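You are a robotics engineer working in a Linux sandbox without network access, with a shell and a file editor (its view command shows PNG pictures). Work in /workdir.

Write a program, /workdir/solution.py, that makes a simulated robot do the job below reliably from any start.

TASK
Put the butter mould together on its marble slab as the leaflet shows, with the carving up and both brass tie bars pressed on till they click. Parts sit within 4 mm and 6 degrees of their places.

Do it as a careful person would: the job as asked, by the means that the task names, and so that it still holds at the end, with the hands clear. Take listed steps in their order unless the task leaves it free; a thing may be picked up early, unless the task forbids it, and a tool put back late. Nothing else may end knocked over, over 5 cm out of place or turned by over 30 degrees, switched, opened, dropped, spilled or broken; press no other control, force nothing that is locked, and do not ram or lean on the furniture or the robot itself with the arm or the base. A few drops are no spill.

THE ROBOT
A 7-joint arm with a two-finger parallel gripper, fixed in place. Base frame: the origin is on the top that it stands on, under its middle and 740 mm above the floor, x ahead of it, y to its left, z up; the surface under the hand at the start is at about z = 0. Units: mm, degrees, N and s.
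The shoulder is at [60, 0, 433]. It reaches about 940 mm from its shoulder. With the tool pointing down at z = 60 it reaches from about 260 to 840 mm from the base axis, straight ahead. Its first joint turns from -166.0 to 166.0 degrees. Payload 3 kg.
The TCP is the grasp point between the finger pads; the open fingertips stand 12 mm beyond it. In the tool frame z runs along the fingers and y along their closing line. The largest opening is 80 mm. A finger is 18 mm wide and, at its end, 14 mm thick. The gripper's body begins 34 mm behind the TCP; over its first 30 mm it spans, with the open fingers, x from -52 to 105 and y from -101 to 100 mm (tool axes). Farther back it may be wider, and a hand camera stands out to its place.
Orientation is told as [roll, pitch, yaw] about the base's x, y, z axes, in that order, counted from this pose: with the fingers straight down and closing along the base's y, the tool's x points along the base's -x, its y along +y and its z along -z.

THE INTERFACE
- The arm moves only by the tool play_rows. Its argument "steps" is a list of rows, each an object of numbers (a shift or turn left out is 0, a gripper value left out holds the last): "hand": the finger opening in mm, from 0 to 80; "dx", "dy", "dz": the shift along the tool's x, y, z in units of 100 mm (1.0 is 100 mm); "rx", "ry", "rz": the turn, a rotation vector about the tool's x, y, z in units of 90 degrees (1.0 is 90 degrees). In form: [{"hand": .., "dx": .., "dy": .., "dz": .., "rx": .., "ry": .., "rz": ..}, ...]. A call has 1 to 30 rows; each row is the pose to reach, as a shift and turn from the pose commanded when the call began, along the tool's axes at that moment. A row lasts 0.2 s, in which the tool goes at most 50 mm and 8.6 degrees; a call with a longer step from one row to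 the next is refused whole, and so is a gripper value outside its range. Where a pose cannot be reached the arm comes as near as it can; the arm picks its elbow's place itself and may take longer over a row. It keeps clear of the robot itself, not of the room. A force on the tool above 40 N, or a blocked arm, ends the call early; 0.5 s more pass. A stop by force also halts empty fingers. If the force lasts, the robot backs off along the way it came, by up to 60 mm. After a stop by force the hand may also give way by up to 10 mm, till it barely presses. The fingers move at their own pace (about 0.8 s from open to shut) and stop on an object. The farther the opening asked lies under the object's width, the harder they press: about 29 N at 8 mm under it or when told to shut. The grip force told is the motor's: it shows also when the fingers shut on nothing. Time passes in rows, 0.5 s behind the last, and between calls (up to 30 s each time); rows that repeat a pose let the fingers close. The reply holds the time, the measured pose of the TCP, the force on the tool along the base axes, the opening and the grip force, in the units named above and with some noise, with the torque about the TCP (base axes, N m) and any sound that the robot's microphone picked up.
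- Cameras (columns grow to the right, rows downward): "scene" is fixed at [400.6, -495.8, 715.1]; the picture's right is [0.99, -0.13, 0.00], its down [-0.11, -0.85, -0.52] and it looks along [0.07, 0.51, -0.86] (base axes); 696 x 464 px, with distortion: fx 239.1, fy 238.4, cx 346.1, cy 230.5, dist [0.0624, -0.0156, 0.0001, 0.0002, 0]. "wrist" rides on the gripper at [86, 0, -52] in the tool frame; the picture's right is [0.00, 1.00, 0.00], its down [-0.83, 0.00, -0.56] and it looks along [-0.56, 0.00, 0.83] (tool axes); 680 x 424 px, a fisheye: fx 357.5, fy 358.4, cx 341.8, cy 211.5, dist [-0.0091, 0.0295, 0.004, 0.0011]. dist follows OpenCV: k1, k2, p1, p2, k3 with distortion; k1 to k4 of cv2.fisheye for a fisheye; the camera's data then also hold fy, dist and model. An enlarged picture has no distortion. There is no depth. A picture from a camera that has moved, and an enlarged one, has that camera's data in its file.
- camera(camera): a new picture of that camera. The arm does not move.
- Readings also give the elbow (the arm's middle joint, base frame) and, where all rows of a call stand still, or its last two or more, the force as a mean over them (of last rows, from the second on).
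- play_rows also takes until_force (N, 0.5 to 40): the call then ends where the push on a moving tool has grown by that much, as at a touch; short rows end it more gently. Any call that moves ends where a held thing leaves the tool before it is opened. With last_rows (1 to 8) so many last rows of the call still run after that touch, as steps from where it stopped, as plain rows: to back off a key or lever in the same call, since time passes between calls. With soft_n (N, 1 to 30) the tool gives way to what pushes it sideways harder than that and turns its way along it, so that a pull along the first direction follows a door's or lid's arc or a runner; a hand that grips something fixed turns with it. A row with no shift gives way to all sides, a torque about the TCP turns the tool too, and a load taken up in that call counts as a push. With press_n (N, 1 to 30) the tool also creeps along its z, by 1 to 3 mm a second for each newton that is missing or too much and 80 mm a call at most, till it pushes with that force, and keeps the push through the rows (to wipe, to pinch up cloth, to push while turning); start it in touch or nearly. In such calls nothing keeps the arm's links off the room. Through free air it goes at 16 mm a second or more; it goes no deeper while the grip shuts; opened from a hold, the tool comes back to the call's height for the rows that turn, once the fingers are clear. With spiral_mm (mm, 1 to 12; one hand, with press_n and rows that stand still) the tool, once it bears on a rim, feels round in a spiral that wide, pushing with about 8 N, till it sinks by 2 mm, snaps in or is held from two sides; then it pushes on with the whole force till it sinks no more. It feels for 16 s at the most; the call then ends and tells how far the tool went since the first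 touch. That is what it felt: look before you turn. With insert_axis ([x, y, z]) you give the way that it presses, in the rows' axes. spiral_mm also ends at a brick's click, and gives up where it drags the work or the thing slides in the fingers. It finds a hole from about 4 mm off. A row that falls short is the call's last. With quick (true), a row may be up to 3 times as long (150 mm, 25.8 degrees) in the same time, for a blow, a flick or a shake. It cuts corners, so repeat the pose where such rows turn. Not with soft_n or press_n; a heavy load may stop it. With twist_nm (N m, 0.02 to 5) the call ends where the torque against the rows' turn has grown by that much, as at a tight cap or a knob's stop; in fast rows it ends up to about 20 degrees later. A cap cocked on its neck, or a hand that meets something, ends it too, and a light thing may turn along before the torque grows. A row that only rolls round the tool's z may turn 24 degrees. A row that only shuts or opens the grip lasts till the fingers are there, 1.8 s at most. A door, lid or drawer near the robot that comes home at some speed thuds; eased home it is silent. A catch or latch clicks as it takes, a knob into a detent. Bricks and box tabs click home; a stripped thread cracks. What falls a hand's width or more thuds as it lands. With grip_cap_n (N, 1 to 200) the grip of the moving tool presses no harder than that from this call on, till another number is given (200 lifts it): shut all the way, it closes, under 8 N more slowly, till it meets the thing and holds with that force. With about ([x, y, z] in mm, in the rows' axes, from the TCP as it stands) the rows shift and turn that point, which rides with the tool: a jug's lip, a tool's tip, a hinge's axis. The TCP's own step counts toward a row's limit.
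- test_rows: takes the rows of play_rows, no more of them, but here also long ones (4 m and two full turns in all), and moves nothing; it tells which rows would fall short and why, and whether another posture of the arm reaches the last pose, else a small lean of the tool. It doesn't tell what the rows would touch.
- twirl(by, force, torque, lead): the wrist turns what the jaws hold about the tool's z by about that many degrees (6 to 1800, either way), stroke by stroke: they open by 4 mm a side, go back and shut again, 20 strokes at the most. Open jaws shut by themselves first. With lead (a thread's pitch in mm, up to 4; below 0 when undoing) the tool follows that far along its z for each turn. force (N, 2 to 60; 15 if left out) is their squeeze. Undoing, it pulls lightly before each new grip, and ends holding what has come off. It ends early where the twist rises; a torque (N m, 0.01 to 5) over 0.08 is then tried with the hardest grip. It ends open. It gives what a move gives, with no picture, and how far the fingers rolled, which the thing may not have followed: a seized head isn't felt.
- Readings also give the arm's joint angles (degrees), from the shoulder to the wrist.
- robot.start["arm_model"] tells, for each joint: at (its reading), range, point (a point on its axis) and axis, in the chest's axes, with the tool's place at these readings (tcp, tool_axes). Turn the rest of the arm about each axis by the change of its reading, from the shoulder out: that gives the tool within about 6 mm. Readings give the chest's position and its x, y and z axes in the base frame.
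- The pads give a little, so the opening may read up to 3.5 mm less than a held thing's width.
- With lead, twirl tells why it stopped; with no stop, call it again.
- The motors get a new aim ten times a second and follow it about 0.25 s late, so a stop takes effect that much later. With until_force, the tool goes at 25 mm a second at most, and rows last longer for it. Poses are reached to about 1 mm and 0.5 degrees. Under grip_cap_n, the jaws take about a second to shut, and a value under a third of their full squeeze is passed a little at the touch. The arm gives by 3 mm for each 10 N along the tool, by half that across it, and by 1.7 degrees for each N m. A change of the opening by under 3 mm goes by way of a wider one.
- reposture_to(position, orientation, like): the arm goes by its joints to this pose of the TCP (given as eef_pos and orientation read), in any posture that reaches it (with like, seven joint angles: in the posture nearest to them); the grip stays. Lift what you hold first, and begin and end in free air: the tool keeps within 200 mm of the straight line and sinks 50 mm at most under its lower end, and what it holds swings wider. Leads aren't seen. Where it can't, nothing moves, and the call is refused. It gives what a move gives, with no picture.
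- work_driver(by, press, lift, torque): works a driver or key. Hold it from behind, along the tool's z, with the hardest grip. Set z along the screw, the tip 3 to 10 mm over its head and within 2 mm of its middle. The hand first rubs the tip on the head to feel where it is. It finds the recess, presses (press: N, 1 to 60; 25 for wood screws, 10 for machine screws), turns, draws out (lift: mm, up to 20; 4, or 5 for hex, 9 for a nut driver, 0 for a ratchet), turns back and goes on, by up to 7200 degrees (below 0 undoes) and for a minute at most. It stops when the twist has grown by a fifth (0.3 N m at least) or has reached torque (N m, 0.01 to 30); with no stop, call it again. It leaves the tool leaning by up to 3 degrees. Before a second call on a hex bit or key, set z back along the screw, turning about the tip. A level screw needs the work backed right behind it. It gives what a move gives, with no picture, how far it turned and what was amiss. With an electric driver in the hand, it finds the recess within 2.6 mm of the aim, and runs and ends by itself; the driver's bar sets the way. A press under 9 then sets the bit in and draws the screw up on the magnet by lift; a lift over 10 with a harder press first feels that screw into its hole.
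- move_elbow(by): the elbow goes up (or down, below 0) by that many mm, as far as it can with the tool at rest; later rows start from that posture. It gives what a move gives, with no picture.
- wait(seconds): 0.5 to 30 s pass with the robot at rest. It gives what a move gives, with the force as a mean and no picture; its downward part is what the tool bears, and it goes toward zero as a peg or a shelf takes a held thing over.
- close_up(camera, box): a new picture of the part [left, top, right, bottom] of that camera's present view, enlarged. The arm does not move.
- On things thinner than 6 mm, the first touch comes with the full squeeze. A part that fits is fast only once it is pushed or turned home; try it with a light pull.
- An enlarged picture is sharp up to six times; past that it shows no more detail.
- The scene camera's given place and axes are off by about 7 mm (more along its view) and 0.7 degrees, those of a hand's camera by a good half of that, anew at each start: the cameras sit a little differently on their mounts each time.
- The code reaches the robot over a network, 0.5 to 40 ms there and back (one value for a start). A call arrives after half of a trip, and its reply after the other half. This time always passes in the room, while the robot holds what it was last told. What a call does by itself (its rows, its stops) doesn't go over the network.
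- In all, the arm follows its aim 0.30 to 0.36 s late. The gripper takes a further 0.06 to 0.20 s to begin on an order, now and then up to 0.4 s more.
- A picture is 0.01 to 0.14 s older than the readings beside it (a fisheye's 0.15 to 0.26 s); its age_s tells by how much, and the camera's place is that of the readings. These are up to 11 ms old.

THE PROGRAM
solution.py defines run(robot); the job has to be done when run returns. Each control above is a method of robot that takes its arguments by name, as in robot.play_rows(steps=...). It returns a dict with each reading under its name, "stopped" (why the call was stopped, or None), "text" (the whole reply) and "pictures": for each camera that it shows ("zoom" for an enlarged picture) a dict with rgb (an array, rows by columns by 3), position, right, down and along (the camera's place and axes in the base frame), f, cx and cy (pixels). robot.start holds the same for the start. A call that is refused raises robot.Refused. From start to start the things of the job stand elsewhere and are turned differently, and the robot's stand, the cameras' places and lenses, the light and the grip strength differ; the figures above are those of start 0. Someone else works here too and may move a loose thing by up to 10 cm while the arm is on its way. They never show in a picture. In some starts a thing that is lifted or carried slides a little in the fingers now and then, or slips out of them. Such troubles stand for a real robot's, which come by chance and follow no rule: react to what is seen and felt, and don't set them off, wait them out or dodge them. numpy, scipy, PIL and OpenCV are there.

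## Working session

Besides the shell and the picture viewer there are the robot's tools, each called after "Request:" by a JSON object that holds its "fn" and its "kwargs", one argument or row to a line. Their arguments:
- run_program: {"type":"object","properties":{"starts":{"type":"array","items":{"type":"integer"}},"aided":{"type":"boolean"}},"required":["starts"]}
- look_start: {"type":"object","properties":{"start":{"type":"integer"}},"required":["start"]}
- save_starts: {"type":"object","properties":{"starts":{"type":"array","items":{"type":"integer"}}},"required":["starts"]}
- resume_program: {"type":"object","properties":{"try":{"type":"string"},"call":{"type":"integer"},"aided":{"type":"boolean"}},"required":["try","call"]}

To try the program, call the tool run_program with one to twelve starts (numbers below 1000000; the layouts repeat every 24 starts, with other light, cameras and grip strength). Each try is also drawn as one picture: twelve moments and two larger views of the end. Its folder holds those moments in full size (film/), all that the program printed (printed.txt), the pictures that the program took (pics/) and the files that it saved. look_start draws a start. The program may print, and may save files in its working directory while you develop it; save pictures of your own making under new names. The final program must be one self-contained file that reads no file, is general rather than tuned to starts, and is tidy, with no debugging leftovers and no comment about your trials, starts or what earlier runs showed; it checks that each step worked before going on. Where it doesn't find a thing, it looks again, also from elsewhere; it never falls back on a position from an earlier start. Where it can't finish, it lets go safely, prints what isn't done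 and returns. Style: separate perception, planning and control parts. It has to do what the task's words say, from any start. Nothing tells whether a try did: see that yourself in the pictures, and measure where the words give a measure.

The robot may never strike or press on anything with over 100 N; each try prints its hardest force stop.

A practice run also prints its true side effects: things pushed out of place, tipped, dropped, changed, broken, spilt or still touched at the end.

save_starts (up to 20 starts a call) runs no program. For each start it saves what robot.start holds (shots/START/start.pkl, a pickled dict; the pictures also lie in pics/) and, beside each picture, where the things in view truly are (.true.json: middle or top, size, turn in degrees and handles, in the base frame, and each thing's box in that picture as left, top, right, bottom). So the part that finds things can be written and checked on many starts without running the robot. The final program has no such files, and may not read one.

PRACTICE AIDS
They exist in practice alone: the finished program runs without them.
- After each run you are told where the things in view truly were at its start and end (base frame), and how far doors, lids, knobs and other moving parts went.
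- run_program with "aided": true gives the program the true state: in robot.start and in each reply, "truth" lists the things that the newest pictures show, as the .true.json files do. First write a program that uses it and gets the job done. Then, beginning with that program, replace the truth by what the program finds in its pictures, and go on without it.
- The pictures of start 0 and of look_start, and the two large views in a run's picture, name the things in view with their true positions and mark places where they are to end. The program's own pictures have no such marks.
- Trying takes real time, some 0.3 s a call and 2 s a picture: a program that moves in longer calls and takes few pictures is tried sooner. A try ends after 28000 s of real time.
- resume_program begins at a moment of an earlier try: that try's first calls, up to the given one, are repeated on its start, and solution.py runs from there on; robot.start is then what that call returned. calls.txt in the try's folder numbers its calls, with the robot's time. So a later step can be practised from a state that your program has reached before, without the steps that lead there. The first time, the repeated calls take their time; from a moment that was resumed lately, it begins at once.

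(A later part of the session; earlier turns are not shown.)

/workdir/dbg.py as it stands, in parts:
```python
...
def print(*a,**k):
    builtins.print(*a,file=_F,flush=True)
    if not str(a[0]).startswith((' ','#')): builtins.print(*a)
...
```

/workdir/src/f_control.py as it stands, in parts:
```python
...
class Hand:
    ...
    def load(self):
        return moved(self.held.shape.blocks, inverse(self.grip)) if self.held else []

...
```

```bash
cd /workdir && cat src/f_control.py src/g_job.py
```

```text
# ======================================================================================
# Control
# ======================================================================================


class Trouble(Exception):
    """A step did not work."""


class Arm:
    """The robot's own controls, in terms of poses."""

    ROW_TURN = 7.0
    ROWS = 30

    def __init__(self, robot):
        self.robot = robot
        self.clicks = 0
        self.read(robot.start)

    def read(self, reply):
        self.pose = shift(*reply["eef_pos"])
        self.pose[:3, :3] = Rotation.from_euler("xyz", reply["orientation"], degrees=True).as_matrix()
        self.pose = self.pose @ TOOL_DOWN
        self.joints = np.array(reply["joint angles"], float)
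        self.opening = reply["opening"]
        self.force = np.array(reply["wrist_force"], float)
        self.stopped = reply.get("stopped")
        self.text = reply["text"]
        sounds = " ".join(line for line in reply["text"].splitlines() if line.startswith("heard"))
        self.clicks += sounds.count("snap") + sounds.count("click")

    def rest(self, seconds=0.5):
        self.read(self.robot.wait(seconds=seconds))

    def picture(self):
        self.rest()
        return self.robot.camera(camera="wrist")["pictures"]["wrist"]

    def enlarged(self, box):
        return self.robot.close_up(camera="wrist", box=box)["pictures"]["zoom"]

    def play(self, steps, hand=None, **options):
        """Runs rows, given as poses in the tool's present frame."""
        rows = []
        for step in steps:
            values = np.r_[step[:3, 3] / 100, rotation_vector(step) / 90]
            rows.append(dict(zip(("dx", "dy", "dz", "rx", "ry", "rz"), values.tolist())))
            if hand is not None:
                rows[-1]["hand"] = float(hand)
        self.read(self.robot.play_rows(steps=rows, **options))

    def grip(self, opening):
        self.play([np.eye(4)] * 4, min(opening, WIDEST))

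    def glide(self, target, stride=15.0, **options):
        """Goes straight to the target, `stride` mm a row; tells whether it got there without being stopped."""
        while True:
            step = inverse(self.pose) @ target
            distance, angle = gap(self.pose, target)
            count = int(np.ceil(max(distance / stride, angle / min(self.ROW_TURN, stride), 1)))
            self.play([blend(np.eye(4), step, (row + 1) / count) for row in range(min(count, self.ROWS))], **options)
            if self.stopped or count <= self.ROWS or gap(self.pose, target)[0] > distance - stride:
                return not self.stopped and gap(self.pose, target)[0] < 6

    def follow(self, poses):
        """Goes through poses that are one row apart; tells whether it got to the end."""
        for leg in np.array_split(poses, -(-len(poses) // 24)) if poses else ():
            self.play([inverse(self.pose) @ pose for pose in leg])
            distance, angle = gap(self.pose, leg[-1])
            if self.stopped or distance > 6 or angle > 1.4:
                return False
        return True

    def settle(self, target, tolerance, **options):
        """Takes out the error that joint friction leaves after a move; tells whether nothing stopped it."""
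        for _ in range(6):
            distance, angle = gap(self.pose, target)
            if distance < tolerance and angle < 0.7 * tolerance:
                break
            if not self.glide(blend(self.pose, target, 0.7), 4, **options):
                return False
        return True

    def swing(self, pose, joints):
        """Goes by the joints; tells whether the robot agreed to."""
        orientation = Rotation.from_matrix((pose @ TOOL_DOWN)[:3, :3]).as_euler("xyz", degrees=True)
        try:
            self.read(self.robot.reposture_to(position=pose[:3, 3].tolist(), orientation=orientation.tolist(),
                                              like=joints.tolist()))
        except self.robot.Refused:
            return False
        return True

    def vertical(self):
        """The way down, in the tool's frame."""
        return -self.pose[2, :3]


class Hand:
    """Moves about, looks, and takes and puts parts; it knows what it holds."""

    def __init__(self, robot, scene, planner):
        self.arm = Arm(robot)
        self.scene = scene
        self.planner = planner
        self.lens = Lens()
        self.held = None        # the part between the fingers
        self.grip = None        # the tool's pose in that part's frame

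    def load(self):
        return moved(self.held.shape.blocks, inverse(self.grip)) if self.held else []

    def clearance(self):
        return self.planner.clearance(self.arm.opening, self.held, load=self.load())

    def check_hold(self):
        """Keeps the held part's pose up to date, and notices when it is gone."""
        if self.held:
            self.held.pose = self.arm.pose @ inverse(self.grip)
            if self.arm.opening < 0.5 * HANDLING[self.held.shape].width:
                part, self.held = self.held, None
                self.scene.forget(part)
                raise Trouble(f"the {part.shape.name} slipped out of the fingers")

    def move(self, target, stride=15.0, **options):
        arrived = self.arm.glide(target, stride, **options)
        self.check_hold()
        if not arrived:
            raise Trouble("the hand was held up on its way")

    def settle(self, target, tolerance):
        arrived = self.arm.settle(target, tolerance, until_force=8)
        self.check_hold()
        if not arrived:
            raise Trouble("the hand met something")

    def rise(self, height):
        self.move(shift(z=height) @ self.arm.pose, 8)

    def travel(self, goal):
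        """Goes to a pose by a way that keeps clear of the known things."""
        clearance = self.clearance()
        way_in = clearance.way_out(goal)
        if way_in is None:
            raise Trouble("there is no way to the next pose")
        distance, angle = gap(self.arm.pose, goal)
        if distance < 60 and angle < 25 and clearance.can_glide([self.arm.pose, goal]):
            way_in = [goal, goal]
        else:
            self.cruise(way_in[-1], clearance)
        for corner in way_in[-2::-1]:
            if gap(self.arm.pose, corner)[0] > 2 or gap(self.arm.pose, corner)[1] > 1:
                self.move(corner, 10, **({"until_force": 12} if clearance.lowest(corner) < CRUISE - 5 else {}))

    def cruise(self, pose, clearance):
        """Gets out into the open and goes to a roomy pose."""
        for attempt in range(4):
            way_out = clearance.way_out(self.arm.pose) or [self.arm.pose, shift(z=50) @ self.arm.pose]
            for corner in way_out[1:]:
                if gap(self.arm.pose, corner)[0] > 2:
                    self.arm.glide(corner, 15)
                    self.check_hold()
            if attempt:
                self.untangle(clearance)
            route = clearance.route(self.arm.pose, pose)
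            if route is not None:
                arrived = self.arm.follow(route)
                self.check_hold()
                if arrived:
                    return
                if self.arm.stopped:
                    raise Trouble("the arm was held up on its way")
        raise Trouble("the arm finds no way")

    def untangle(self, clearance):
        """Goes up into free air and takes a plain posture there."""
        for up, out in itertools.product((150, 80), (0, 80, -80, 160)):
            pose = shift(*up * UP + out * clearance.outward(self.arm.pose)) @ self.arm.pose
            joints = clearance.roomy_posture(pose)
            if joints is not None and clearance.fits(pose, 40) and clearance.can_glide([self.arm.pose, pose]):
                self.arm.glide(pose, 25)
                self.check_hold()
                self.arm.swing(pose, joints)
                self.check_hold()
                return

    def look(self):
        picture = self.arm.picture()
        self.check_hold()
        return View(picture, self.lens, moved(finger_blocks(self.arm.opening), self.arm.pose) + ROBOT_FOOT)

    def look_closely(self, view, points):
        """An enlargement of the part of the present view that shows the points."""
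        pixels = view.project(points)
        low = np.maximum(pixels.min(axis=0) - 12, 0)
        high = np.minimum(pixels.max(axis=0) + 12, (view.width, view.height))
        return View(self.arm.enlarged([int(value) for value in (*low, *high)]), self.lens, view.covers)

    def look_at(self, target, distance, swerve=0.0, pitch=10.0):
        """A view of a point from about this distance, or None; the heading is counted from the way outward."""
        bearing = self.planner.kinematics.bearing(target)
        pose = self.clearance().viewpoint(target, distance, [bearing + swerve], pitch)
        if pose is None:
            return None
        self.travel(pose)
        view = self.look()
        return view.behind(moved(self.load(), self.arm.pose))

    def take(self, grasp):
        """From its hover pose, grasps a part and lifts it."""
        part, pick = grasp.part, grasp.pick()
        self.move(pick @ shift(z=-0.6 * HOVER), 5, until_force=8)
        self.settle(pick @ shift(z=-0.6 * HOVER), 1.2)
        self.move(pick, 3, until_force=6)
        self.settle(pick, 0.8)
        self.arm.grip(0)
        if abs(self.arm.opening - HANDLING[part.shape].width) > 4:
            self.arm.grip(grasp.opening)
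            self.move(grasp.hover(), 8)
            raise Trouble(f"the fingers missed the {part.shape.name}")
        slip = inverse(pick) @ self.arm.pose
        self.held, self.grip = part, grasp.grip @ shift(slip[0, 3], 0, slip[2, 3])
        self.move(shift(z=25) @ self.arm.pose, 4)
        self.move(shift(z=HOVER) @ pick, 10)

    def let_go(self):
        part, self.held = self.held, None
        self.arm.grip(HANDLING[part.shape].width + RELEASE)

    def lower(self, target, depth, stride, force):
        """Goes straight down till the hand is `depth` under the target, or meets something; tells the height left."""
        start = (self.arm.pose - target)[2, 3]
        for height in np.linspace(start, -depth, int(np.ceil(abs(start + depth) / (12 * stride))) + 1)[1:]:
            aim = blend(shift(z=target[2, 3] - self.arm.pose[2, 3]) @ self.arm.pose, target, 0.6)
            self.arm.glide(shift(z=height) @ aim, stride, until_force=force)
            self.check_hold()
            if self.arm.stopped:
                break
        return (self.arm.pose - target)[2, 3]

    def feel_in(self):
        """Feels for the opening under the held part."""
        self.arm.play([np.eye(4)] * 3, press_n=5, spiral_mm=3.5, insert_axis=self.arm.vertical().tolist())
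        self.check_hold()

    def put_down(self, place):
        """Sets the held part on the table."""
        part, target = self.held, place @ self.grip
        self.travel(shift(z=HOVER) @ target)
        self.move(shift(z=12) @ target, 5, until_force=6)
        self.lower(target, 6, 1.2, 5)
        part.pose = place
        self.let_go()
        self.rise(HOVER)

    def draw(self, pull):
        """From above it, presses on a part and draws it along the table."""
        touch = pull.part.pose @ pull.touch
        self.move(shift(z=10) @ touch, 4, until_force=6)
        self.lower(touch, 6, 1.0, 4)
        down, step = self.arm.vertical(), self.arm.pose[:3, :3].T @ pull.step[:3, 3]
        count = min(Arm.ROWS - 2, int(np.linalg.norm(step) / 3) + 1)
        self.arm.play([shift(*3 * down)] * 2 + [shift(*3 * down + step * (row + 1) / count) for row in range(count)])
        pull.part.pose = pull.step @ pull.part.pose
        self.rise(40)

    def press_on(self, touch, force):
        """Presses down with the shut fingertips, from above the pose `touch`."""
        self.arm.grip(0)
        self.travel(shift(z=25) @ touch)
        self.lower(touch, 20, 1.2, force)
        self.rise(25)


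# ======================================================================================
# The job
# ======================================================================================

ORDER = (PLATE, SIDE, SIDE, END, END, BAR, BAR, PRESS)


class Job:
    MOVES = 16          # moves that may be spent on one part

    def __init__(self, robot):
        self.scene = Scene()
        self.planner = Planner(Kinematics(robot.start), self.scene)
        self.hand = Hand(robot, self.scene, self.planner)
        self.arm = self.hand.arm
        self.surveys = 0

    # ---- finding things

    def survey(self):
        """Views of the whole table, from other places each time."""
        poses = list(self.planner.survey_poses((0, 9, -9, 18, -18)[self.surveys % 5]))
        self.surveys += 1
        if gap(self.arm.pose, poses[0])[0] > gap(self.arm.pose, poses[3])[0]:
            poses = poses[3::-1] + poses[:3:-1]
        views = []
        for pose in poses:
            if self.hand.clearance().way_out(pose):
                self.hand.travel(pose)
                views.append(self.hand.look().behind(moved(self.hand.load(), self.arm.pose)))
        return views

    def views_round(self, target, distance, swerves=(-70, 0, 70)):
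        views = (self.hand.look_at(target, distance, swerve) for swerve in swerves)
        return [view for view in views if view is not None]

    def explore(self):
        """Finds the things, and learns the camera's errors on the slab."""
        self.hand.move(shift(z=400 - self.arm.pose[2, 3]) @ self.arm.pose, 40)
        for _ in range(3):
            views = self.survey()
            self.hand.lens.learn_table(views)
            self.scene.find_room(views)
            if self.scene.find_slab(views) and self.calibrate():
                self.scene.find_stand(views)
                if self.scene.stand:
                    views += self.views_round(self.scene.stand.middle() + 20 * UP, 300, (-60, 60))
                self.scene.find_parts(views)
                return
        raise Trouble("the slab was not found")

    def calibrate(self):
        slab, views = self.scene.slab, []
        for distance, swerve, pitch in ((330, -90, 15), (400, 0, 30), (230, 0, 10), (330, 90, 15)):
            view = self.hand.look_at(slab.middle(), distance, swerve, pitch)
            if view is not None:
                views.append(self.hand.look_closely(view, np.concatenate([block.corners() for block in slab.blocks()])))
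        mount = self.hand.lens.mount
        fit = calibrate_mount(self.hand.lens, slab.pose, views)
        if fit.support < Scene.SUPPORT:
            self.hand.lens.mount = mount
            return False
        self.scene.set_slab(fit.pose)
        return True

    def search(self, shape):
        """Looks for a missing part: first round the place where it was last known, then everywhere."""
        place = self.scene.lost.pop(shape, None)
        if place is not None:
            self.scene.find_parts(self.views_round(place, 340), place, (240, 240))
        if not self.scene.loose(shape):
            self.scene.find_parts(self.survey())
        if not self.scene.loose(shape):
            raise Trouble(f"no {shape.name} was found")

    def find_mould(self):
        """Looks for the slab when it is not where it was."""
        views = self.views_round(self.scene.slab.middle(), 380)
        if not (self.scene.find_slab(views) or self.scene.find_slab(self.survey())):
            raise Trouble("the slab was not found again")

    def sight(self, part, pose):
        """Goes to a pose near a part and looks; tells whether the part was as expected."""
        self.hand.travel(pose)
        before = part.pose
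        if not self.scene.locate(part, [self.hand.look()], 8):
            self.scene.forget(part)
            raise Trouble(f"the {part.shape.name} is no longer at its place")
        distance, angle = gap(before, part.pose)
        return distance < 15 and angle < 12

    # ---- taking a part

    def take(self, grasp):
        """Tells whether the part is now in the hand."""
        self.arm.grip(grasp.opening)
        if self.sight(grasp.part, grasp.hover()) and self.planner.can_pick(grasp, margin=0.5):
            self.hand.take(grasp)
        return self.hand.held is not None

    def put_aside(self, away_from=None):
        place = self.planner.parking(self.hand.held, self.hand.grip, away_from)
        if place is None:
            raise Trouble(f"there is no room to put the {self.hand.held.shape.name} down")
        self.hand.put_down(place)

    def fetch(self, shape):
        """Makes one move toward holding a part of this shape."""
        if not self.scene.loose(shape):
            self.search(shape)
        parts = self.scene.loose(shape)
        grasps = list(filter(None, map(self.planner.grasp_for_seat, parts)))
        move = min(grasps, key=lambda grasp: grasp.awkwardness, default=None)
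        move = move or next(filter(None, map(self.planner.way_to_take, parts)), None)
        if isinstance(move, Grasp):
            self.take(move)
        elif isinstance(move, Pull):
            self.arm.grip(0)
            if self.sight(move.part, shift(z=HOVER) @ move.part.pose @ move.touch):
                self.hand.draw(move)
                self.scene.forget(move.part)
        else:
            for part in parts:
                grasp = self.planner.blocker(part)
                if grasp is not None:
                    if self.take(grasp):
                        self.put_aside(part.pose[:3, 3])
                    return
            self.scene.forget(parts[0])
            raise Trouble(f"the {shape.name} cannot be reached")

    # ---- building a part in

    def measure(self):
        """Finds the held part and the mould in one picture; tells whether the mould was there."""
        hand, view = self.hand, self.hand.look()
        if self.scene.locate_held(hand.held, self.arm.pose, [view]):
            hand.grip = inverse(hand.held.pose) @ self.arm.pose
        return self.scene.locate_mould([view])

    def line_up(self, seat):
        """Brings the held part just over the entry of its seat; tells whether its grip still allows that."""
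        hand, entry = self.hand, HANDLING[self.hand.held.shape].entry
        for height in (35, GATE, GATE, GATE):
            target = shift(z=entry + height) @ self.scene.slab.pose @ seat @ hand.grip
            if height > GATE and not hand.clearance().way_out(target):
                target = hand.clearance().way_out(shift(z=GATE - height) @ target)[-1]
            hand.travel(target)
            if height == GATE:
                hand.settle(target, 0.5)
            if not self.measure():
                self.find_mould()
                return False
            if not self.planner.can_set(hand.held, hand.grip, self.scene.slab.pose @ seat, entry):
                return False
            distance, angle = gap(hand.held.pose, shift(z=entry + GATE) @ self.scene.slab.pose @ seat)
            if distance < 1.5 and angle < 1.0:
                break
        hand.settle(shift(z=entry + GATE) @ self.scene.slab.pose @ seat @ hand.grip, 0.4)
        return True

    def insert(self, seat):
        """Lowers the held part from the gate into its seat."""
        hand, shape = self.hand, self.hand.held.shape
        entry, target = HANDLING[shape].entry, self.scene.slab.pose @ seat @ hand.grip
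        gate = self.arm.pose
        clicks = self.arm.clicks
        height = hand.lower(shift(z=entry) @ target, 4, 0.9, 4) + entry
        if self.arm.stopped and height > entry - 3:
            hand.feel_in()
        height = hand.lower(target, 4, 1.5, 8)
        if height > 5:
            hand.feel_in()
            height = hand.lower(target, 4, 1.5, 8)
        if height > 6:
            hand.move(gate, 4)
            raise Trouble(f"the {shape.name} did not go in")
        if shape is BAR and self.arm.clicks == clicks:
            self.arm.glide(shift(z=-10) @ target, 1.0, until_force=25)
        part = hand.held
        hand.let_go()
        part.seat, part.fast = seat, self.arm.clicks > clicks
        self.scene.set_slab(self.scene.slab.pose)
        hand.rise(max(entry + GATE, 30))

    def check(self, part):
        """Looks at a part that was built in, and presses it home if need be."""
        for _ in range(4):
            way = self.hand.clearance().way_out(self.arm.pose)
            if way:
                self.hand.travel(way[-1])
            view = self.hand.look()
            self.scene.locate_mould([view], part)
            fit = self.scene.seating(part, [view])
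            return

    def install(self, shape):
        """Builds one part of this shape in; tells whether that worked."""
        hand = self.hand
        for _ in range(self.MOVES):
            try:
                if hand.held is None:
                    self.fetch(shape)
                    continue
                part = hand.held
                seat = self.planner.seat_for(part, hand.grip) if part.shape is shape else None
                if seat is None:
                    self.put_aside()
                elif self.line_up(seat):
                    self.insert(seat)
                    self.check(part)
                    return True
            except Trouble as trouble:
                print(f"{shape.name}: {trouble}")
        return False

    def run(self):
        self.explore()
        for shape in ORDER:
            if not self.install(shape):
                print(f"Not done: the {shape.name} and what follows it")
                break
        self.hand.look_at(self.scene.slab.middle(), 300)


def run(robot):
    Job(robot).run()
```

```bash
cd /workdir && cat dbg.py dev.py; ls runs | tail -20; ls runs/017_start1
```

```text
# ---- DEV ONLY
import pickle, time, traceback
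np.set_printoptions(precision=1,suppress=True,linewidth=200)
import builtins
_F=open('log.txt','w')
def print(*a,**k):
    builtins.print(*a,file=_F,flush=True)
    if not str(a[0]).startswith((' ','#')): builtins.print(*a)
_LOG=[]; _ST={'n':0,'truth':None,'t':0}
class _R:
    def __init__(s,r): s._r=r; s.start=r.start; s.Refused=r.Refused
    def __getattr__(s,name):
        f=getattr(s._r,name)
        def g(**k):
            _ST['n']+=1
            try: d=f(**k)
            except s.Refused as e: print('   #%d REFUSED %s %s'%(_ST['n'],name,str(e)[:120])); raise
            if d.get('truth'): _ST['truth']=d['truth']
            _ST['t']=d.get('t',_ST['t'])
            keys=('t:','eef_pos','orientation','wrist_force','ft_torque','opening','gripper_force','joint angles','elbow','chest','mean force','truth','joints allow','stops so far')
            x=' | '.join(l[:170] for l in d['text'].split('\n') if l and not l.startswith(keys))
            if x and name not in('camera','close_up'):
                x=x.replace("the force on the tool changed by as much as was asked; the commanded pose now lies on the row's line","F")
                print('   #%d %s pos %s op %s: %s'%(_ST['n'],name,d.get('eef_pos'),d.get('opening'),x[:330]))
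            return d
        return g
def _fmt(a):
    if isinstance(a,Thing): return a.shape.name
    if isinstance(a,Shape): return a.name
    if isinstance(a,Grasp): return 'G(%s at %s grip %s %s roll %.0f)'%(a.part.shape.name,a.part.pose[:2,3],a.grip[:3,3],rotation_vector(a.grip@TOOL_DOWN),gap(a.grip,a.closing)[1])
    if isinstance(a,Pull): return 'Pull(%s at %s by %s)'%(a.part.shape.name,a.part.pose[:2,3],a.step[:2,3])
    if isinstance(a,np.ndarray) and a.shape==(4,4): return 'P(%s %.0f)'%(a[:3,3],yaw_of(a))
    if isinstance(a,Fit): return 'Fit(%s %.2f n%d d%.1f)'%(_fmt(a.pose),a.support,a.count,a.doubt)
    if isinstance(a,float): return '%.1f'%a
    if isinstance(a,list): return '[%d]'%len(a)
    return str(a)[:60]
def _trace(cls,name,post=None,pre=True):
    if not hasattr(cls,name): return
    f=getattr(cls,name)
    def g(self,*a,**k):
        if pre: print('#%d t%.0f %s(%s)'%(_ST['n'],_ST['t'],name,', '.join(map(_fmt,a))))
        before=post(self,a,None,None) if post else None
        r=f(self,*a,**k)
        if post: post(self,a,r,before if before is not None else 0)
        return r
    setattr(cls,name,g)
def _d(A,B):
    d=inverse(A)@B; return np.r_[d[:3,3],rotation_vector(d)]
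_last=[None]
_rp=refine_pose
def refine_pose(*a,**k):
    r=_rp(*a,**k); _last.append(r); del _last[:-12]; return r
def _sup(pose):
    f=[x for x in _last if x is not None and x.pose is pose]
    return 'sup %.2f n%d d%.1f'%(f[-1].support,f[-1].count,f[-1].doubt) if f else 'nofit '+' '.join('%.2f/%.1f'%(x.support,x.doubt) for x in _last[-2:] if x)
def _p_part(self,a,r,b):
    if b is None: return a[0].pose.copy()
    print('     %s -> %s %s %s'%(a[0].shape.name,r,_d(b,a[0].pose),_sup(a[0].pose)))
def _p_mould(self,a,r,b):
    if b is None: return self.slab.pose.copy()
    print('     mould -> %s %s z%.1f %s'%(r,_d(b,self.slab.pose)[[0,1,5]],self.slab.pose[2,3],_sup(self.slab.pose)))
def _p_seat(self,a,r,b):
    if b is not None: print('     seating %s %s'%(_d(self.slab.pose@a[0].seat,r.pose),_sup(r.pose)))
def _p_low(self,a,r,b):
    if b is not None: print('     lower -> %.1f %s F%s'%(r,_d(a[0],self.arm.pose)[:2],self.arm.force))
def _p_scene(self,a,r,b):
    if b is not None: print('     scene:',', '.join('%s %s %.0f'%(t.shape.name,t.pose[:3,3].round(),yaw_of(t.pose)) for t in self.scene.things() if t.seat is None),'mount',self.hand.lens.mount)
for _n in ('survey','calibrate','find_mould','take','put_aside','line_up','insert','check','install','recover','finish'): _trace(Job,_n)
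for _n in ('explore','search'): _trace(Job,_n,_p_scene)
for _n in ('untangle','draw','put_down','press_on','feel_in'): _trace(Hand,_n)
_trace(Hand,'lower',_p_low,False)
_trace(Scene,'locate',_p_part,False); _trace(Scene,'locate_held',_p_part,False); _trace(Scene,'locate_mould',_p_mould,False); _trace(Scene,'seating',_p_seat,False)
def _p_cruise(self,a,r,b):
    if b is not None:
        q=self.planner.kinematics.solve(self.arm.pose)
        if q is None or np.abs(q-self.arm.joints).max()>25: print('     posture',self.arm.joints.round(),None if q is None else q.round())
_trace(Hand,'cruise',_p_cruise,False)
_look=Hand.look
def _look2(self):
    v=_look(self)
    _LOG.append(dict(n=_ST['n'],tool=self.arm.pose,opening=self.arm.opening,mount=self.lens.mount.copy(),table=self.lens.table.copy(),truth=_ST['truth'],
        things=[(t.shape.name,t.pose.copy(),t.seat,t is self.held) for t in self.scene.things()],grip=self.grip,by=[f.name for f in traceback.extract_stack()[-5:-1]]))
    return v
Hand.look=_look2
_run=run
def run(robot):
    t0=time.process_time()
    try: _run(_R(robot))
    finally:
        pickle.dump(_LOG,open('looks.pkl','wb')); print('END calls',_ST['n'],'t',_ST['t'],'cpu %.0f'%(time.process_time()-t0))
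import glob,pickle,sys,time,os
for _f in sorted(glob.glob('/workdir/src/*.py')): exec(compile(open(_f).read(),_f,'exec'))
from PIL import Image
np.set_printoptions(precision=2,suppress=True,linewidth=170)
SH={'marble slab':SLAB,'carved plate':PLATE,'grooved side board':SIDE,'dark end board':END,'brass tie bar':BAR,'butter press':PRESS}
def true_pose(t):
    return flat_pose(*t['centre'][:2],t['foot_top_z'][0],t['yaw']+(90 if t['name'] in('dark end board','brass tie bar') else 0))
def draw(view,shape,pose,img=None,blocks=(),tol=0.5):
    img=view.rgb.astype(np.uint8).copy() if img is None else img
    p=EdgeProbe(view,shape,pose,3,blocks)
    if p.count:
        f,w=p.match(np.zeros(p.count),tol)
        for q,ww in zip(p.pixels,w): cv2.circle(img,tuple((q*16).round().astype(int)),20,(int(255*(1-ww)),0 if ww<.5 else 255,255 if ww>=.5 else 0),-1,cv2.LINE_AA,4)
    return img
def montage(ims,path,cols,size=None):
    ims=[Image.fromarray(i) for i in ims]
    if size:
        for i in ims: i.thumbnail((size,size))
    w=max(i.size[0] for i in ims); h=max(i.size[1] for i in ims)
    W=Image.new('RGB',(w*cols,h*((len(ims)+cols-1)//cols)))
    for k,i in enumerate(ims): W.paste(i,((k%cols)*w,(k//cols)*h))
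    W.save(path)
def ortho(view,pose,xr,yr,z,ppm=10,grid=5):
    xs=np.arange(xr[0],xr[1],1/ppm); ys=np.arange(yr[1],yr[0],-1/ppm)
    X,Y=np.meshgrid(xs,ys); P=transform(pose,np.dstack([X,Y,np.full_like(X,z)]))
    im=view.colours(view.project(P)).clip(0,255).astype(np.uint8)
    if grid:
        for x in range(int(np.ceil(xr[0]/grid))*grid,int(xr[1]),grid):
            u=int(round((x-xr[0])*ppm)); im[::4,u]=(255,0,0); cv2.putText(im,str(x),(u+1,10),0,0.35,(255,255,0))
        for y in range(int(np.ceil(yr[0]/grid))*grid+grid,int(yr[1]),grid):
            u=int(round((yr[1]-y)*ppm)); im[min(u,len(im)-1),::4]=(255,0,0); cv2.putText(im,str(y),(1,u-1),0,0.35,(255,255,0))
    return im

def layout(n):
    """all true things of layout n"""
    import json
    th={}
    fs=glob.glob('/workdir/shots/%d/pics/*.true.json'%n)+glob.glob('/workdir/shots/%d/pics/*.true.json'%(n+24))
    for f in fs:
        for t in json.load(open(f))['things']: th[(t['name'],round(t['centre'][0]/8),round(t['centre'][1]/8))]=t
    return list(th.values())
def cmp_scene(sc,truth):
    out=[]
    for th in sc.things():
        nm={'side board':'grooved side board','end board':'dark end board','tie bar':'brass tie bar','leaflet':'butter mould leaflet'}.get(th.shape.name,th.shape.name)
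        Ts=[true_pose(t)@shift(y=-97*('leaflet' in nm)) for t in truth if t['name']==nm]
        if not Ts: out.append(th.shape.name+' ?'); continue
        T=min(Ts,key=lambda T:np.linalg.norm(T[:3,3]-th.pose[:3,3])); d=inverse(T)@th.pose
        a=wrap(yaw_of(d),360 if th.shape in(SIDE,LEAFLET) else 180); e=np.linalg.norm(d[:3,3])
        bad=e>(5 if th.shape not in(LEAFLET,STAND) else 12) or abs(a)>3
        out.append(('!!' if bad else '')+'%s %.0f/%.0f'%(th.shape.name.split()[-2 if 'board'==th.shape.name.split()[-1] else -1],e,a))
    miss=[s.name for s in Scene.KIT if sc.missing(s)]
    return ', '.join(out)+('  MISSING '+str(miss) if miss else '')

import json
NAMES={s.name:s for s in (SLAB,PLATE,SIDE,END,BAR,PRESS,STAND,LEAFLET)}
def load_looks(run):
    L=pickle.load(open(run+'/looks.pkl','rb'))
    fs=sorted(glob.glob(run+'/pics/*_wrist.json'),key=lambda f:int(os.path.basename(f).split('_')[0]))[1:]
    for l,f in zip(L,fs[-len(L):]): l['file']=f[:-5]
    return L
def load_pic(f):
    p=json.load(open(f+'.json')); p['rgb']=np.array(Image.open(f+'.png').convert('RGB')); return p
def view_of(l):
    lens=Lens(); lens.mount=l['mount']; lens.table=l['table']
    return View(load_pic(l['file']),lens,moved(finger_blocks(l['opening']),l['tool'])+ROBOT_FOOT)
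def scene_of(l):
    sc=Scene(); held=None
    for name,pose,seat,h in l['things']:
        sh=NAMES[name] if name in NAMES else [s for s in globals().values() if isinstance(s,Shape) and s.name==name][0]
        t=Thing(sh,pose.copy(),seat)
        if sh is SLAB: sc.slab=t
        elif sh is LEAFLET: sc.leaflet=t
        elif sh is STAND: sc.stand=t
        else: sc.parts.append(t)
        if h: held=t
    return sc,held
008_start9
009_start6
010_start1
010_start11
010_start14
010_start19
010_start2
010_start21
010_start3
011_start9
012_start9
013_start9
014_start9
015_start9
016_start19
016_start9
017_start0
017_start1
017_start19
017_start2
calls.txt
film
film.png
log.txt
looks.pkl
pics
printed.txt
solution.py
```

```bash
cd /workdir && cut -c1-260 runs/017_start1/log.txt | head -70; cat runs/017_start1/printed.txt | head -20
```

```text
#0 t0 explore()
#1 t2 survey()
     posture [ 11.   0. -36. 119.   0.  92.  -0.] [-25.   0.   0. 119.   0.  92.   0.]
     posture [-16.   1. -59. 119.   1.  93.  -0.] [-75.   1.   0. 119.   0.  93.   0.]
     posture [-25.  10. -67. 110.   9.  74.  -7.] [-88.   4.   0. 111.   0.  73.  -0.]
     posture [ -6.   7. -48. 110.   5.  73.  -4.] [-53.   5.  -0. 110.  -0.  73.   1.]
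     posture [ 11.   5. -30. 111.   2.  73.  -1.] [-18.   4.  -0. 111.  -0.  73.   0.]
     posture [ 61.   5.  28. 110.  -3.  74.   1.] [ 88.   5.  -0. 110.  -0.  73.  -0.]
#31 t43 calibrate()
     carved plate -> True [ 0.  0.  0.  0. -0.  0.] sup 0.62 n623 d0.2
     butter press -> True [ 1.2 -0.7  0.   0.  -0.  -0.2] sup 0.62 n792 d0.2
     scene: marble slab [249. 253.   0.] 35, leaflet [448. 289.   0.] -99, board stand [265. 487.   0.] 92, side board [465. 642.   0.] 64, side board [225. 686.  -0.] -0, end board [266. 419.   6.] 2, end board [265. 464.   6.] 2, tie bar [491. -25.  -0.] 29,
#53 t83 install(carved plate)
#53 t83 take(G(butter press at [318.8  37.5] grip [ 0.  0. 62.] [  0.   0. -45.] roll 0))
     butter press -> True [ 1.4 -1.3 -0.   0.   0.  -0.1] sup 0.62 n212 d0.2
#65 t133 put_aside([213.6  39.1   0. ])
#65 t133 put_down(P([ 320.1 -203.1    0. ] 124))
     posture [  52.   34.  -71.  160.   77.   32. -170.] [ -38.    6.   -0.  167.   -1.    7. -117.]
   #73 play_rows pos [320.0, -203.0, 62.6] op 30.7: stopped in row 6: F, as far along as the tool got
     lower -> 0.2 [0.3 0.2] F[0.6 0.4 0.6]
     posture [  42.   16.  -17.  166.   32.   10. -208.] [  19.   15.   -4.  168.   -4.    7. -183.]
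   #78 play_rows pos [228.8, 44.1, 114.2] op 0.0: out of reach, approached as far as the arm can: row 12 (row 12: joint 4 at its end (1 is at the shoulder); short by 9.0 mm and 0.0 degrees)
carved plate: the hand was held up on its way
     posture [ -34.   19.   33.  164.  -57.   17. -146.] [  17.   14.   -3.  168.   -3.    8. -184.]
   #82 play_rows pos [229.1, 43.8, 114.9] op 0.0: out of reach, approached as far as the arm can: row 11 (row 11: the arm would meet the robot's body; short by 8.0 mm and 0.0 degrees)
carved plate: the hand was held up on its way
     posture [ -32.   19.   32.  164.  -56.   16. -147.] [  17.   14.   -3.  168.   -3.    8. -184.]
   #86 play_rows pos [233.6, 45.2, 115.7] op 0.0: out of reach, approached as far as the arm can: row 11 (row 11: the arm would meet the robot's body; short by 5.0 mm and 0.0 degrees)
carved plate: the hand was held up on its way
     posture [ -31.   18.   32.  164.  -54.   17. -148.] [  19.   14.   -4.  168.   -5.    8. -183.]
   #91 play_rows pos [223.7, 43.0, 111.7] op 0.0: out of reach, approached as far as the arm can: row 1 (row 1: the arm would meet the robot's body; short by 4.0 mm and 0.0 degrees)
     carved plate -> True [-0.6 -2.   0.  -0.   0.  -0.3] sup 0.93 n229 d0.1
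#93 t231 draw(Pull(carved plate at [215.7  39.3] by [75.  0.]))
   #96 play_rows pos [223.6, 41.8, 29.5] op 0.0: stopped in row 5: F, as far along as the tool got
     lower -> 0.1 [0.1 0.6] F[-0.5  0.5  1. ]
#98 t247 search(carved plate)
     posture [ 108.   48. -107.  159.   52.   81.  -12.] [ -3. -18.  -2. 164.  14.  57.  20.]
     posture [ 119.   47. -104.  156.   42.   76.  -35.] [ 10. -14.   0. 159.  -0.  60.   1.]
     posture [ 140.   49. -105.  162.   36.   65.  -61.] [ 22. -18.   2. 164. -14.  57. -21.]
     carved plate -> True [-0. -0.  0. -0.  0.  0.] sup 0.89 n486 d0.1
     scene: marble slab [249. 253.   0.] 35, leaflet [448. 289.   0.] -99, board stand [265. 487.   0.] 92, side board [465. 642.   0.] 64, side board [225. 686.  -0.] -0, end board [266. 419.   6.] 2, end board [265. 464.   6.] 2, tie bar [491. -25.  -0.] 29,
#110 t268 take(G(carved plate at [289.6  39.5] grip [ 0.   0.  16.6] [  0. -10.   0.] roll 0))
     posture [  52.   23.  -35.  157.   80.   23. -170.] [ -31.   20.   28.  165.   -1.    1. -112.]
     carved plate -> True [ 0.8 -0.9  0.   0.  -0.  -0. ] sup 0.92 n274 d0.1
#123 t293 line_up(P([ 0.  0. 24.] 180))
     posture [  78.   17.  -17.  160.   38.   16. -191.] [  47.   16.    6.  162.    8.   12. -169.]
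     carved plate -> True [-1.7 -1.3  0.8 -0.1  0.4  0.1] sup 0.85 n265 d0.3
     mould -> True [ 0.5  0.3 -0.2] z0.1 sup 0.86 n144 d0.2
     carved plate -> True [ 0.5  0.1  0.2 -0.  -0.1 -0.1] sup 0.83 n277 d0.3
     mould -> True [-0.4 -0.1  0.1] z0.4 sup 0.93 n168 d0.2
#145 t317 insert(P([ 0.  0. 24.] 180))
     lower -> -2.3 [0.2 0.1] F[-0.3 -1.2  0.1]
   #147 play_rows pos [248.3, 250.7, 40.0] op 58.0: stopped in row 5: F, as far along as the tool got
     lower -> 0.1 [-0.3  0.4] F[ 0.8 -0.3 -0.3]
#149 t324 check(carved plate)
     mould -> True [ 0.4 -0.1 -0. ] z0.1 sup 0.90 n340 d0.1
     seating [0.1 0.5 0.4 0.1 0.2 0. ] sup 0.88 n289 d0.5
#152 t327 install(side board)
#152 t327 take(G(side board at [464.6 641.7] grip [-12.   0.  38.] [0. 0. 0.] roll 0))
     posture [ 80.  67. -35.  69.  39.  56. -23.] [58. 60. -0. 71. -0. 49. -6.]
     side board -> True [ 4.4  2.6  0.   0.  -0.   0. ] sup 0.96 n222 d0.2
#163 t351 line_up(P([  0. -39.  24.] 0))
     posture [111.  16. -52. 161.  53.  16. -26.] [ 47.   7.   0. 165.   1.   8.  11.]
     side board -> True [-0.6  0.1  0.1 -0.3  0.4 -0.6] sup 0.87 n103 d0.5
     mould -> True [-0.5 -0.5  0.1] z0.2 sup 0.89 n297 d0.2
     side board -> True [ 0.1  0.  -0.  -0.  -0.  -0. ] sup 0.91 n105 d0.5
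     mould -> True [0.1 0.  0. ] z0.3 sup 0.87 n292 d0.2
#180 t370 insert(P([  0. -39.  24.] 0))
     lower -> -4.3 [-1. -0.] F[-0.2  0.   0.5]
   #185 play_rows pos [261.6, 213.7, 62.3] op 17.6: stopped in row 11: F, as far along as the tool got
carved plate: the hand was held up on its way
carved plate: the hand was held up on its way
carved plate: the hand was held up on its way
END calls 423 t 768.5 cpu 113
```

View /workdir/runs/017_start1/film.png

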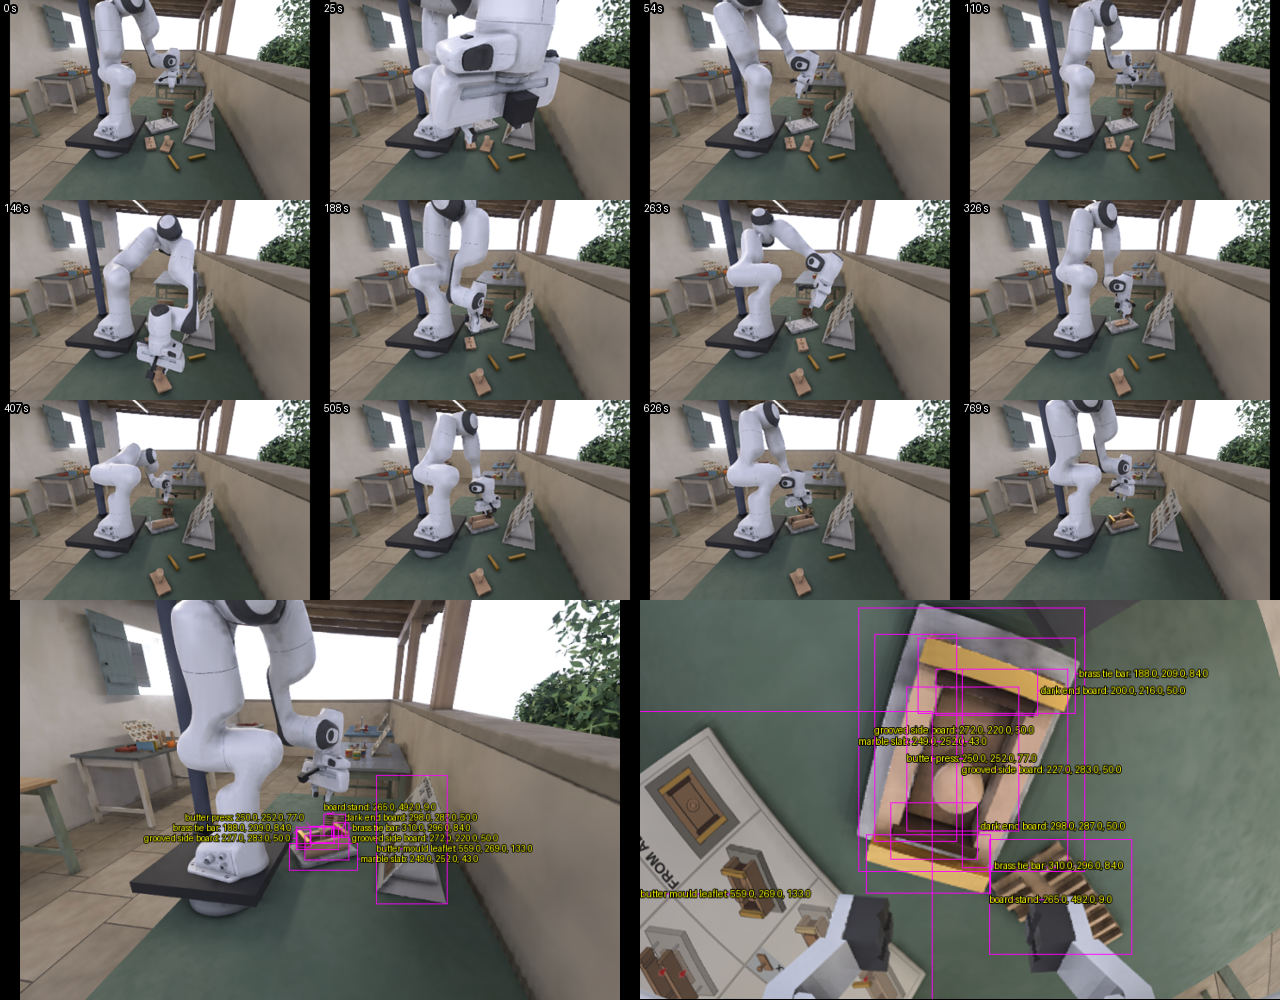

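```bash
cd /workdir && export OMP_NUM_THREADS=1 OPENBLAS_NUM_THREADS=1; cat > dev_truth.py <<'E'
import pickle,sys,numpy as np
L=pickle.load(open(sys.argv[1]+'/looks.pkl','rb'))
last={}
for l in L:
    if not l['truth']: continue
    for t in l['truth']:
        if len(sys.argv)>2 and sys.argv[2] not in t['name']: continue
        k=t['name']; c=np.array(t['centre']); 
        old=last.setdefault(k,[])
        if not any(np.linalg.norm(c-o[0])<1.5 and abs(t['yaw']-o[1])<1 for o in old):
            old.append((c,t['yaw'])); print(l['n'],k,c,t['yaw'],t.get('foot_top_z'),l['by'][-2:])
E
python3 dev_truth.py runs/017_start1 leaflet; cut -c1-220 runs/017_start1/log.txt | tail -42
```

```text
7 butter mould leaflet [537. 278. 133.] -99.0 [0.0, 265.0] ['g', 'survey']
363 butter mould leaflet [559. 269. 133.] -94.0 [0.0, 265.0] ['line_up', 'measure']
     mould -> True [-0.8 -0.   0.1] z0.6 sup 0.72 n559 d0.1
     seating [-1.1 -0.6 -0.2  0.2  0.3 -0.5] sup 0.98 n137 d1.0
#347 t648 install(tie bar)
#347 t648 take(G(tie bar at [490.8 -25. ] grip [-24.   0.  15.] [0. 0. 0.] roll 0))
     posture [ 62.  44. -53. 143.  80.  35. -88.] [ -5.  23.   0. 150.   0.   6. -34.]
     tie bar -> True [-0.1 -0.6  0.  -0.  -0.  -1.4] sup 0.98 n129 d0.2
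   #355 play_rows pos [470.0, -35.6, 15.3] op 36.0: the forearm leant on something, up to 7 N
   #356 play_rows pos [469.8, -36.4, 15.4] op 36.0: the forearm leant on something, up to 4 N
#359 t671 line_up(P([75.  0. 76.] 90))
     posture [ 102.   26.  -42.  151.   63.   19. -124.] [ 47.  16.  -0. 157.  -0.   6. -78.]
     tie bar -> True [ 1.4 -0.4 -0.2  0.3  1.  -0.2] sup 0.81 n60 d0.9
     mould -> True [ 0.4  0.9 -0.1] z0.9 sup 0.65 n887 d0.1
     tie bar -> True [ 0.4 -0.3 -0.6  0.2  0.4 -0. ] sup 0.82 n58 d0.9
     mould -> True [0.1 0.5 0.1] z0.7 sup 0.62 n757 d0.1
#374 t689 insert(P([75.  0. 76.] 90))
   #375 play_rows pos [323.9, 274.8, 98.2] op 16.0: stopped in row 11: F, as far along as the tool got
     lower -> -3.1 [0.2 0.4] F[-0.2 -0.4 -1.7]
   #376 play_rows pos [324.4, 276.0, 92.2] op 16.0: stopped in row 7: F, as far along as the tool got
     lower -> -0.1 [-0.5 -0.7] F[-0.1  0.5 -1.2]
   #377 play_rows pos [323.9, 276.4, 91.5] op 16.0: heard: snap | stopped in row 10: F, as far along as the tool got
#379 t700 check(tie bar)
     mould -> True [-0.2 -0.5 -0.1] z0.7 sup 0.67 n812 d0.1
     seating [ 2.  -0.6 -1.3  0.  -0.4 -0.4] sup 0.81 n122 d0.8
#381 t701 install(butter press)
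#381 t701 take(G(butter press at [ 320.1 -203.1] grip [ 0.  0. 62.] [  -0.   -0. -135.] roll 0))
     posture [ 49.  37. -67. 158.  81.  34. -82.] [-38.  10.   0. 166.   0.   5. -27.]
     butter press -> True [ 0.6  0.5 -0.   0.  -0.  -0. ] sup 0.65 n212 d0.2
#391 t723 line_up(P([ 0.  0. 40.] 180))
     posture [148.  21. -80. 162.  56.  25. -65.] [ 54.   0.  -0. 166.  -2.  13. -25.]
     butter press -> True [ 0.1 -1.2  0.3  0.3 -0.1 -0.3] sup 0.72 n181 d0.4
     mould -> True [-0.1 -1.1  0. ] z0.1 sup 0.82 n380 d0.2
     butter press -> True [-0.6 -0.2 -0.1  0.  -0.2  0.1] sup 0.77 n181 d0.4
     mould -> True [0.2 0.1 0. ] z0.2 sup 0.75 n477 d0.2
#411 t746 insert(P([ 0.  0. 40.] 180))
     lower -> -4.9 [ 0.8 -1.4] F[ 0.1  1.  -0.1]
   #415 play_rows pos [249.4, 251.4, 102.2] op 30.1: stopped in row 12: F, as far along as the tool got
     lower -> 0.0 [-0.3  0.2] F[-0.4 -0.3  0.7]
#417 t762 check(butter press)
     mould -> True [-0.3 -0.1 -0. ] z0.9 sup 0.75 n582 d0.1
     seating [-0.3 -0.1 -1.5  0.2 -0.4  0.4] sup 0.75 n125 d0.4
     posture [ 98. -19. -51. 165. -24.  40.  16.] [ 53. -13.  -0. 166.   0.  37.  -0.]
END calls 423 t 768.5 cpu 113
```

```bash
cd /workdir && grep -n "press" runs/017_start0/log.txt | cut -c1-220 | tail -22; python3 dev_truth.py runs/017_start0 press;  echo; cut -c1-240 runs/017_start2/log.txt | grep -v posture | sed -n 1,75p
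```

```text
11:     butter press -> True [ 0.9 -0.9  0.  -0.  -0.  -0.2] sup 0.72 n789 d0.2
12:     scene: marble slab [324. 113.  -0.] 135, leaflet [550. -11.   0.] -126, board stand [526. 301.   0.] 47, side board [540. 316.   6.] 138, side board [574. 355.   6.] 138, end board [478. 248.   6.] 138, end board
150:#379 t617 install(butter press)
151:#379 t617 take(G(butter press at [ 385.2 -247.9] grip [ 0.  0. 62.] [  0.   0. -45.] roll 0))
152:     butter press -> True [ 1.  -0.9 -0.   0.   0.  -0.2] sup 0.59 n212 d0.2
153:butter press: the fingers missed the butter press
154:#390 t639 take(G(butter press at [ 386.5 -247.4] grip [ 0.  0. 62.] [  0.   0. -45.] roll 0))
155:     butter press -> False [0. 0. 0. 0. 0. 0.] sup 0.59 n212 d0.2
156:butter press: the butter press is no longer at its place
157:#393 t642 search(butter press)
158:     butter press -> True [ 1.3 -2.1 -0.   0.  -0.   0.1] sup 0.69 n748 d0.1
159:     scene: marble slab [324. 113.   0.] 135, leaflet [550. -11.   0.] -126, board stand [526. 301.   0.] 47, butter press [ 450. -283.   -0.] 72 mount [ 2.5  0.7 -1.3 -0.1 -0.1  0. ]
160:#402 t655 take(G(butter press at [ 449.7 -283.5] grip [ 0.  0. 62.] [  0.   0. -45.] roll 0))
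161:     butter press -> True [ 0.1 -0.3 -0.   0.   0.  -0.3] sup 0.57 n212 d0.2
163:     butter press -> True [ 0.1 -0.2  0.5  0.4 -0.2 -0. ] sup 0.70 n181 d0.4
165:     butter press -> True [-0.8 -0.2 -0.5  0.5  0.4 -0. ] sup 0.71 n180 d0.4
171:#437 t715 check(butter press)
4 butter press [ 386. -247.   37.] 66.0 [0.0, 74.0] ['g', 'survey']
393 butter press [ 450. -284.   37.] 72.0 [0.0, 74.0] ['take', 'sight']
421 butter press [323. 112. 164.] 135.0 [126.0, 202.0] ['line_up', 'measure']
425 butter press [323. 111. 135.] 135.0 [98.0, 172.0] ['line_up', 'measure']
440 butter press [322. 111.  77.] 135.0 [40.0, 114.0] ['g', 'check']

#0 t0 explore()
#1 t1 survey()
#31 t44 calibrate()
     carved plate -> True [-0.  0.  0.  0. -0. -0.] sup 0.74 n426 d0.2
     butter press -> True [-1.  -1.2  0.   0.  -0.   1. ] sup 0.66 n724 d0.2
     scene: marble slab [242. 527.  -0.] 3, leaflet [439. 484.   0.] -87, board stand [172. 811.   0.] 3, side board [177. 814.   6.] -179, side board [181. 764.   0.] -179, tie bar [360. 336.   0.] 161, tie bar [297. 101.   0.] 28, carved 
#53 t81 install(carved plate)
#53 t81 take(G(carved plate at [136.6 331.3] grip [ 0.  0. 15.] [0. 0. 0.] roll 0))
     carved plate -> True [ 0.9  0.   0.  -0.  -0.  -0.1] sup 0.89 n251 d0.1
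#65 t112 line_up(P([ 0.  0. 24.] 180))
     carved plate -> True [ 0.2  0.5  0.7 -0.  -0.1 -0.5] sup 0.81 n265 d0.4
     mould -> True [ 0.3  0.1 -0.1] z0.4 sup 0.88 n206 d0.2
     carved plate -> True [-0.4  0.1  0.1 -0.   0.1 -0. ] sup 0.83 n262 d0.4
     mould -> True [ 0.1 -0.1 -0. ] z0.3 sup 0.88 n198 d0.2
#76 t126 insert(P([ 0.  0. 24.] 180))
     lower -> -3.1 [-0.4  0.6] F[ 0.4 -0.1 -0.8]
   #78 play_rows pos [242.4, 528.0, 39.0] op 57.9: stopped in row 6: F, as far along as the tool got
     lower -> 0.5 [ 0.  -0.3] F[0.1 0.2 0.2]
#80 t134 check(carved plate)
     mould -> True [ 0.1 -0.   0. ] z0.3 sup 0.90 n379 d0.1
     seating [ 0.3 -0.2 -0.   0.1 -0.2  0.1] sup 0.85 n253 d0.6
#83 t137 install(side board)
#83 t137 take(G(side board at [181.3 764.2] grip [-12.   0.  38.] [0. 0. 0.] roll 4))
     side board -> True [ 4.4  0.1  0.  -0.   0.   0.1] sup 0.78 n134 d0.3
   #94 play_rows pos [188.1, 764.2, 122.5] op 0.2: stopped in row 7: the held thing left the tool; the commanded pose is now the measured one
side board: the side board slipped out of the fingers
#94 t159 take(G(side board at [177.  814.1] grip [42. -0. 38.] [  0.   0. 180.] roll 12))
     side board -> True [ 0.8 -1.2 -0.   0.  -0.   0.1] sup 0.88 n327 d0.2
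#99 t170 take(G(side board at [176.2 815.3] grip [-12.   0.  38.] [0. 0. 0.] roll 16))
     side board -> True [ 0.1 -0.6  0.   0.  -0.  -0. ] sup 0.88 n313 d0.1
#105 t187 take(G(side board at [176.1 815.9] grip [12. -0. 38.] [  0.   0. 180.] roll 16))
     side board -> True [-0.2  0.2 -0.   0.  -0.  -0. ] sup 0.91 n297 d0.2
   #113 play_rows pos [163.4, 813.4, 49.6] op 42.3: stopped in row 18: F, as far along as the tool got
side board: the hand was held up on its way
#113 t211 take(G(side board at [176.2 815.6] grip [12. -0. 38.] [  0.   0. 180.] roll 16))
     side board -> True [-0.1 -0.1 -0.  -0.  -0.   0. ] sup 0.89 n296 d0.2
   #121 play_rows pos [163.9, 814.6, 50.0] op 42.3: stopped in row 18: F, as far along as the tool got
side board: the hand was held up on its way
#121 t224 take(G(side board at [176.3 815.7] grip [12. -0. 38.] [  0.   0. 180.] roll 16))
     side board -> True [ 0.5  0.2 -0.  -0.  -0.  -0. ] sup 0.90 n295 d0.2
   #129 play_rows pos [163.0, 813.4, 49.9] op 42.3: stopped in row 17: F, as far along as the tool got
side board: the hand was held up on its way
#129 t238 take(G(side board at [175.9 815.5] grip [12. -0. 38.] [  0.   0. 180.] roll 16))
     side board -> True [ 0.1 -0.2 -0.  -0.  -0.   0. ] sup 0.90 n285 d0.2
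side board: the hand was held up on its way
#145 t260 line_up(P([  0. -39.  24.] 0))
     side board -> True [ 2.  -0.2  0.1  0.3 -0.1 -0.5] sup 0.85 n114 d0.6
     mould -> True [0.4 0.2 0.1] z-0.2 sup 0.91 n314 d0.2
     side board -> True [-0.3 -0.  -0.2  0.1 -0.2 -0.1] sup 0.89 n113 d0.6
     mould -> True [-0.3 -0.1 -0.1] z0.0 sup 0.90 n304 d0.2
#165 t284 insert(P([  0. -39.  24.] 0))
     lower -> -3.4 [0.4 0.5] F[-1.8  0.   0.4]
   #170 play_rows pos [255.1, 489.5, 66.3] op 18.1: stopped in row 11: F, as far along as the tool got
     lower -> 0.5 [ 0.2 -0.2] F[-0.3  0.7 -0.3]
#172 t303 check(side board)
     mould -> True [ 0.1 -0.1 -0. ] z-0.1 sup 0.90 n408 d0.1
     seating [-0.6 -0.6 -0.7 -0.5  0.6  0.1] sup 0.88 n208 d1.0
#174 t304 install(side board)
#174 t304 search(side board)
#184 t320 survey()
side board: no side board was found
#214 t363 search(side board)
#214 t363 survey()
side board: no side board was found
#244 t406 search(side board)
#244 t406 survey()
     scene: marble slab [243. 527.  -0.] 2, leaflet [439. 484.   0.] -87, board stand [172. 811.   0.] 3, tie bar [360. 336.   0.] 161, tie bar [297. 101.   0.] 28, butter press [366. 207.   0.] 167, end board [177. 727.   0.] 0, end board 
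#274 t449 take(G(side board at [183.7 760.9] grip [42. -0. 38.] [  0.   0. 180.] roll 0))
     side board -> True [  2.1  11.7  -0.   -0.    0.  179.9] sup 0.64 n140 d0.4
#278 t460 take(G(side board at [185.7 772.5] grip [12. -0. 48.] [  0.   0. 180.] roll 0))
     side board -> False [0. 0. 0. 0. 0. 0.] sup 0.64 n140 d0.4
side board: the side board is no longer at its place
#283 t471 search(side board)
#292 t481 survey()
side board: no side board was found
```

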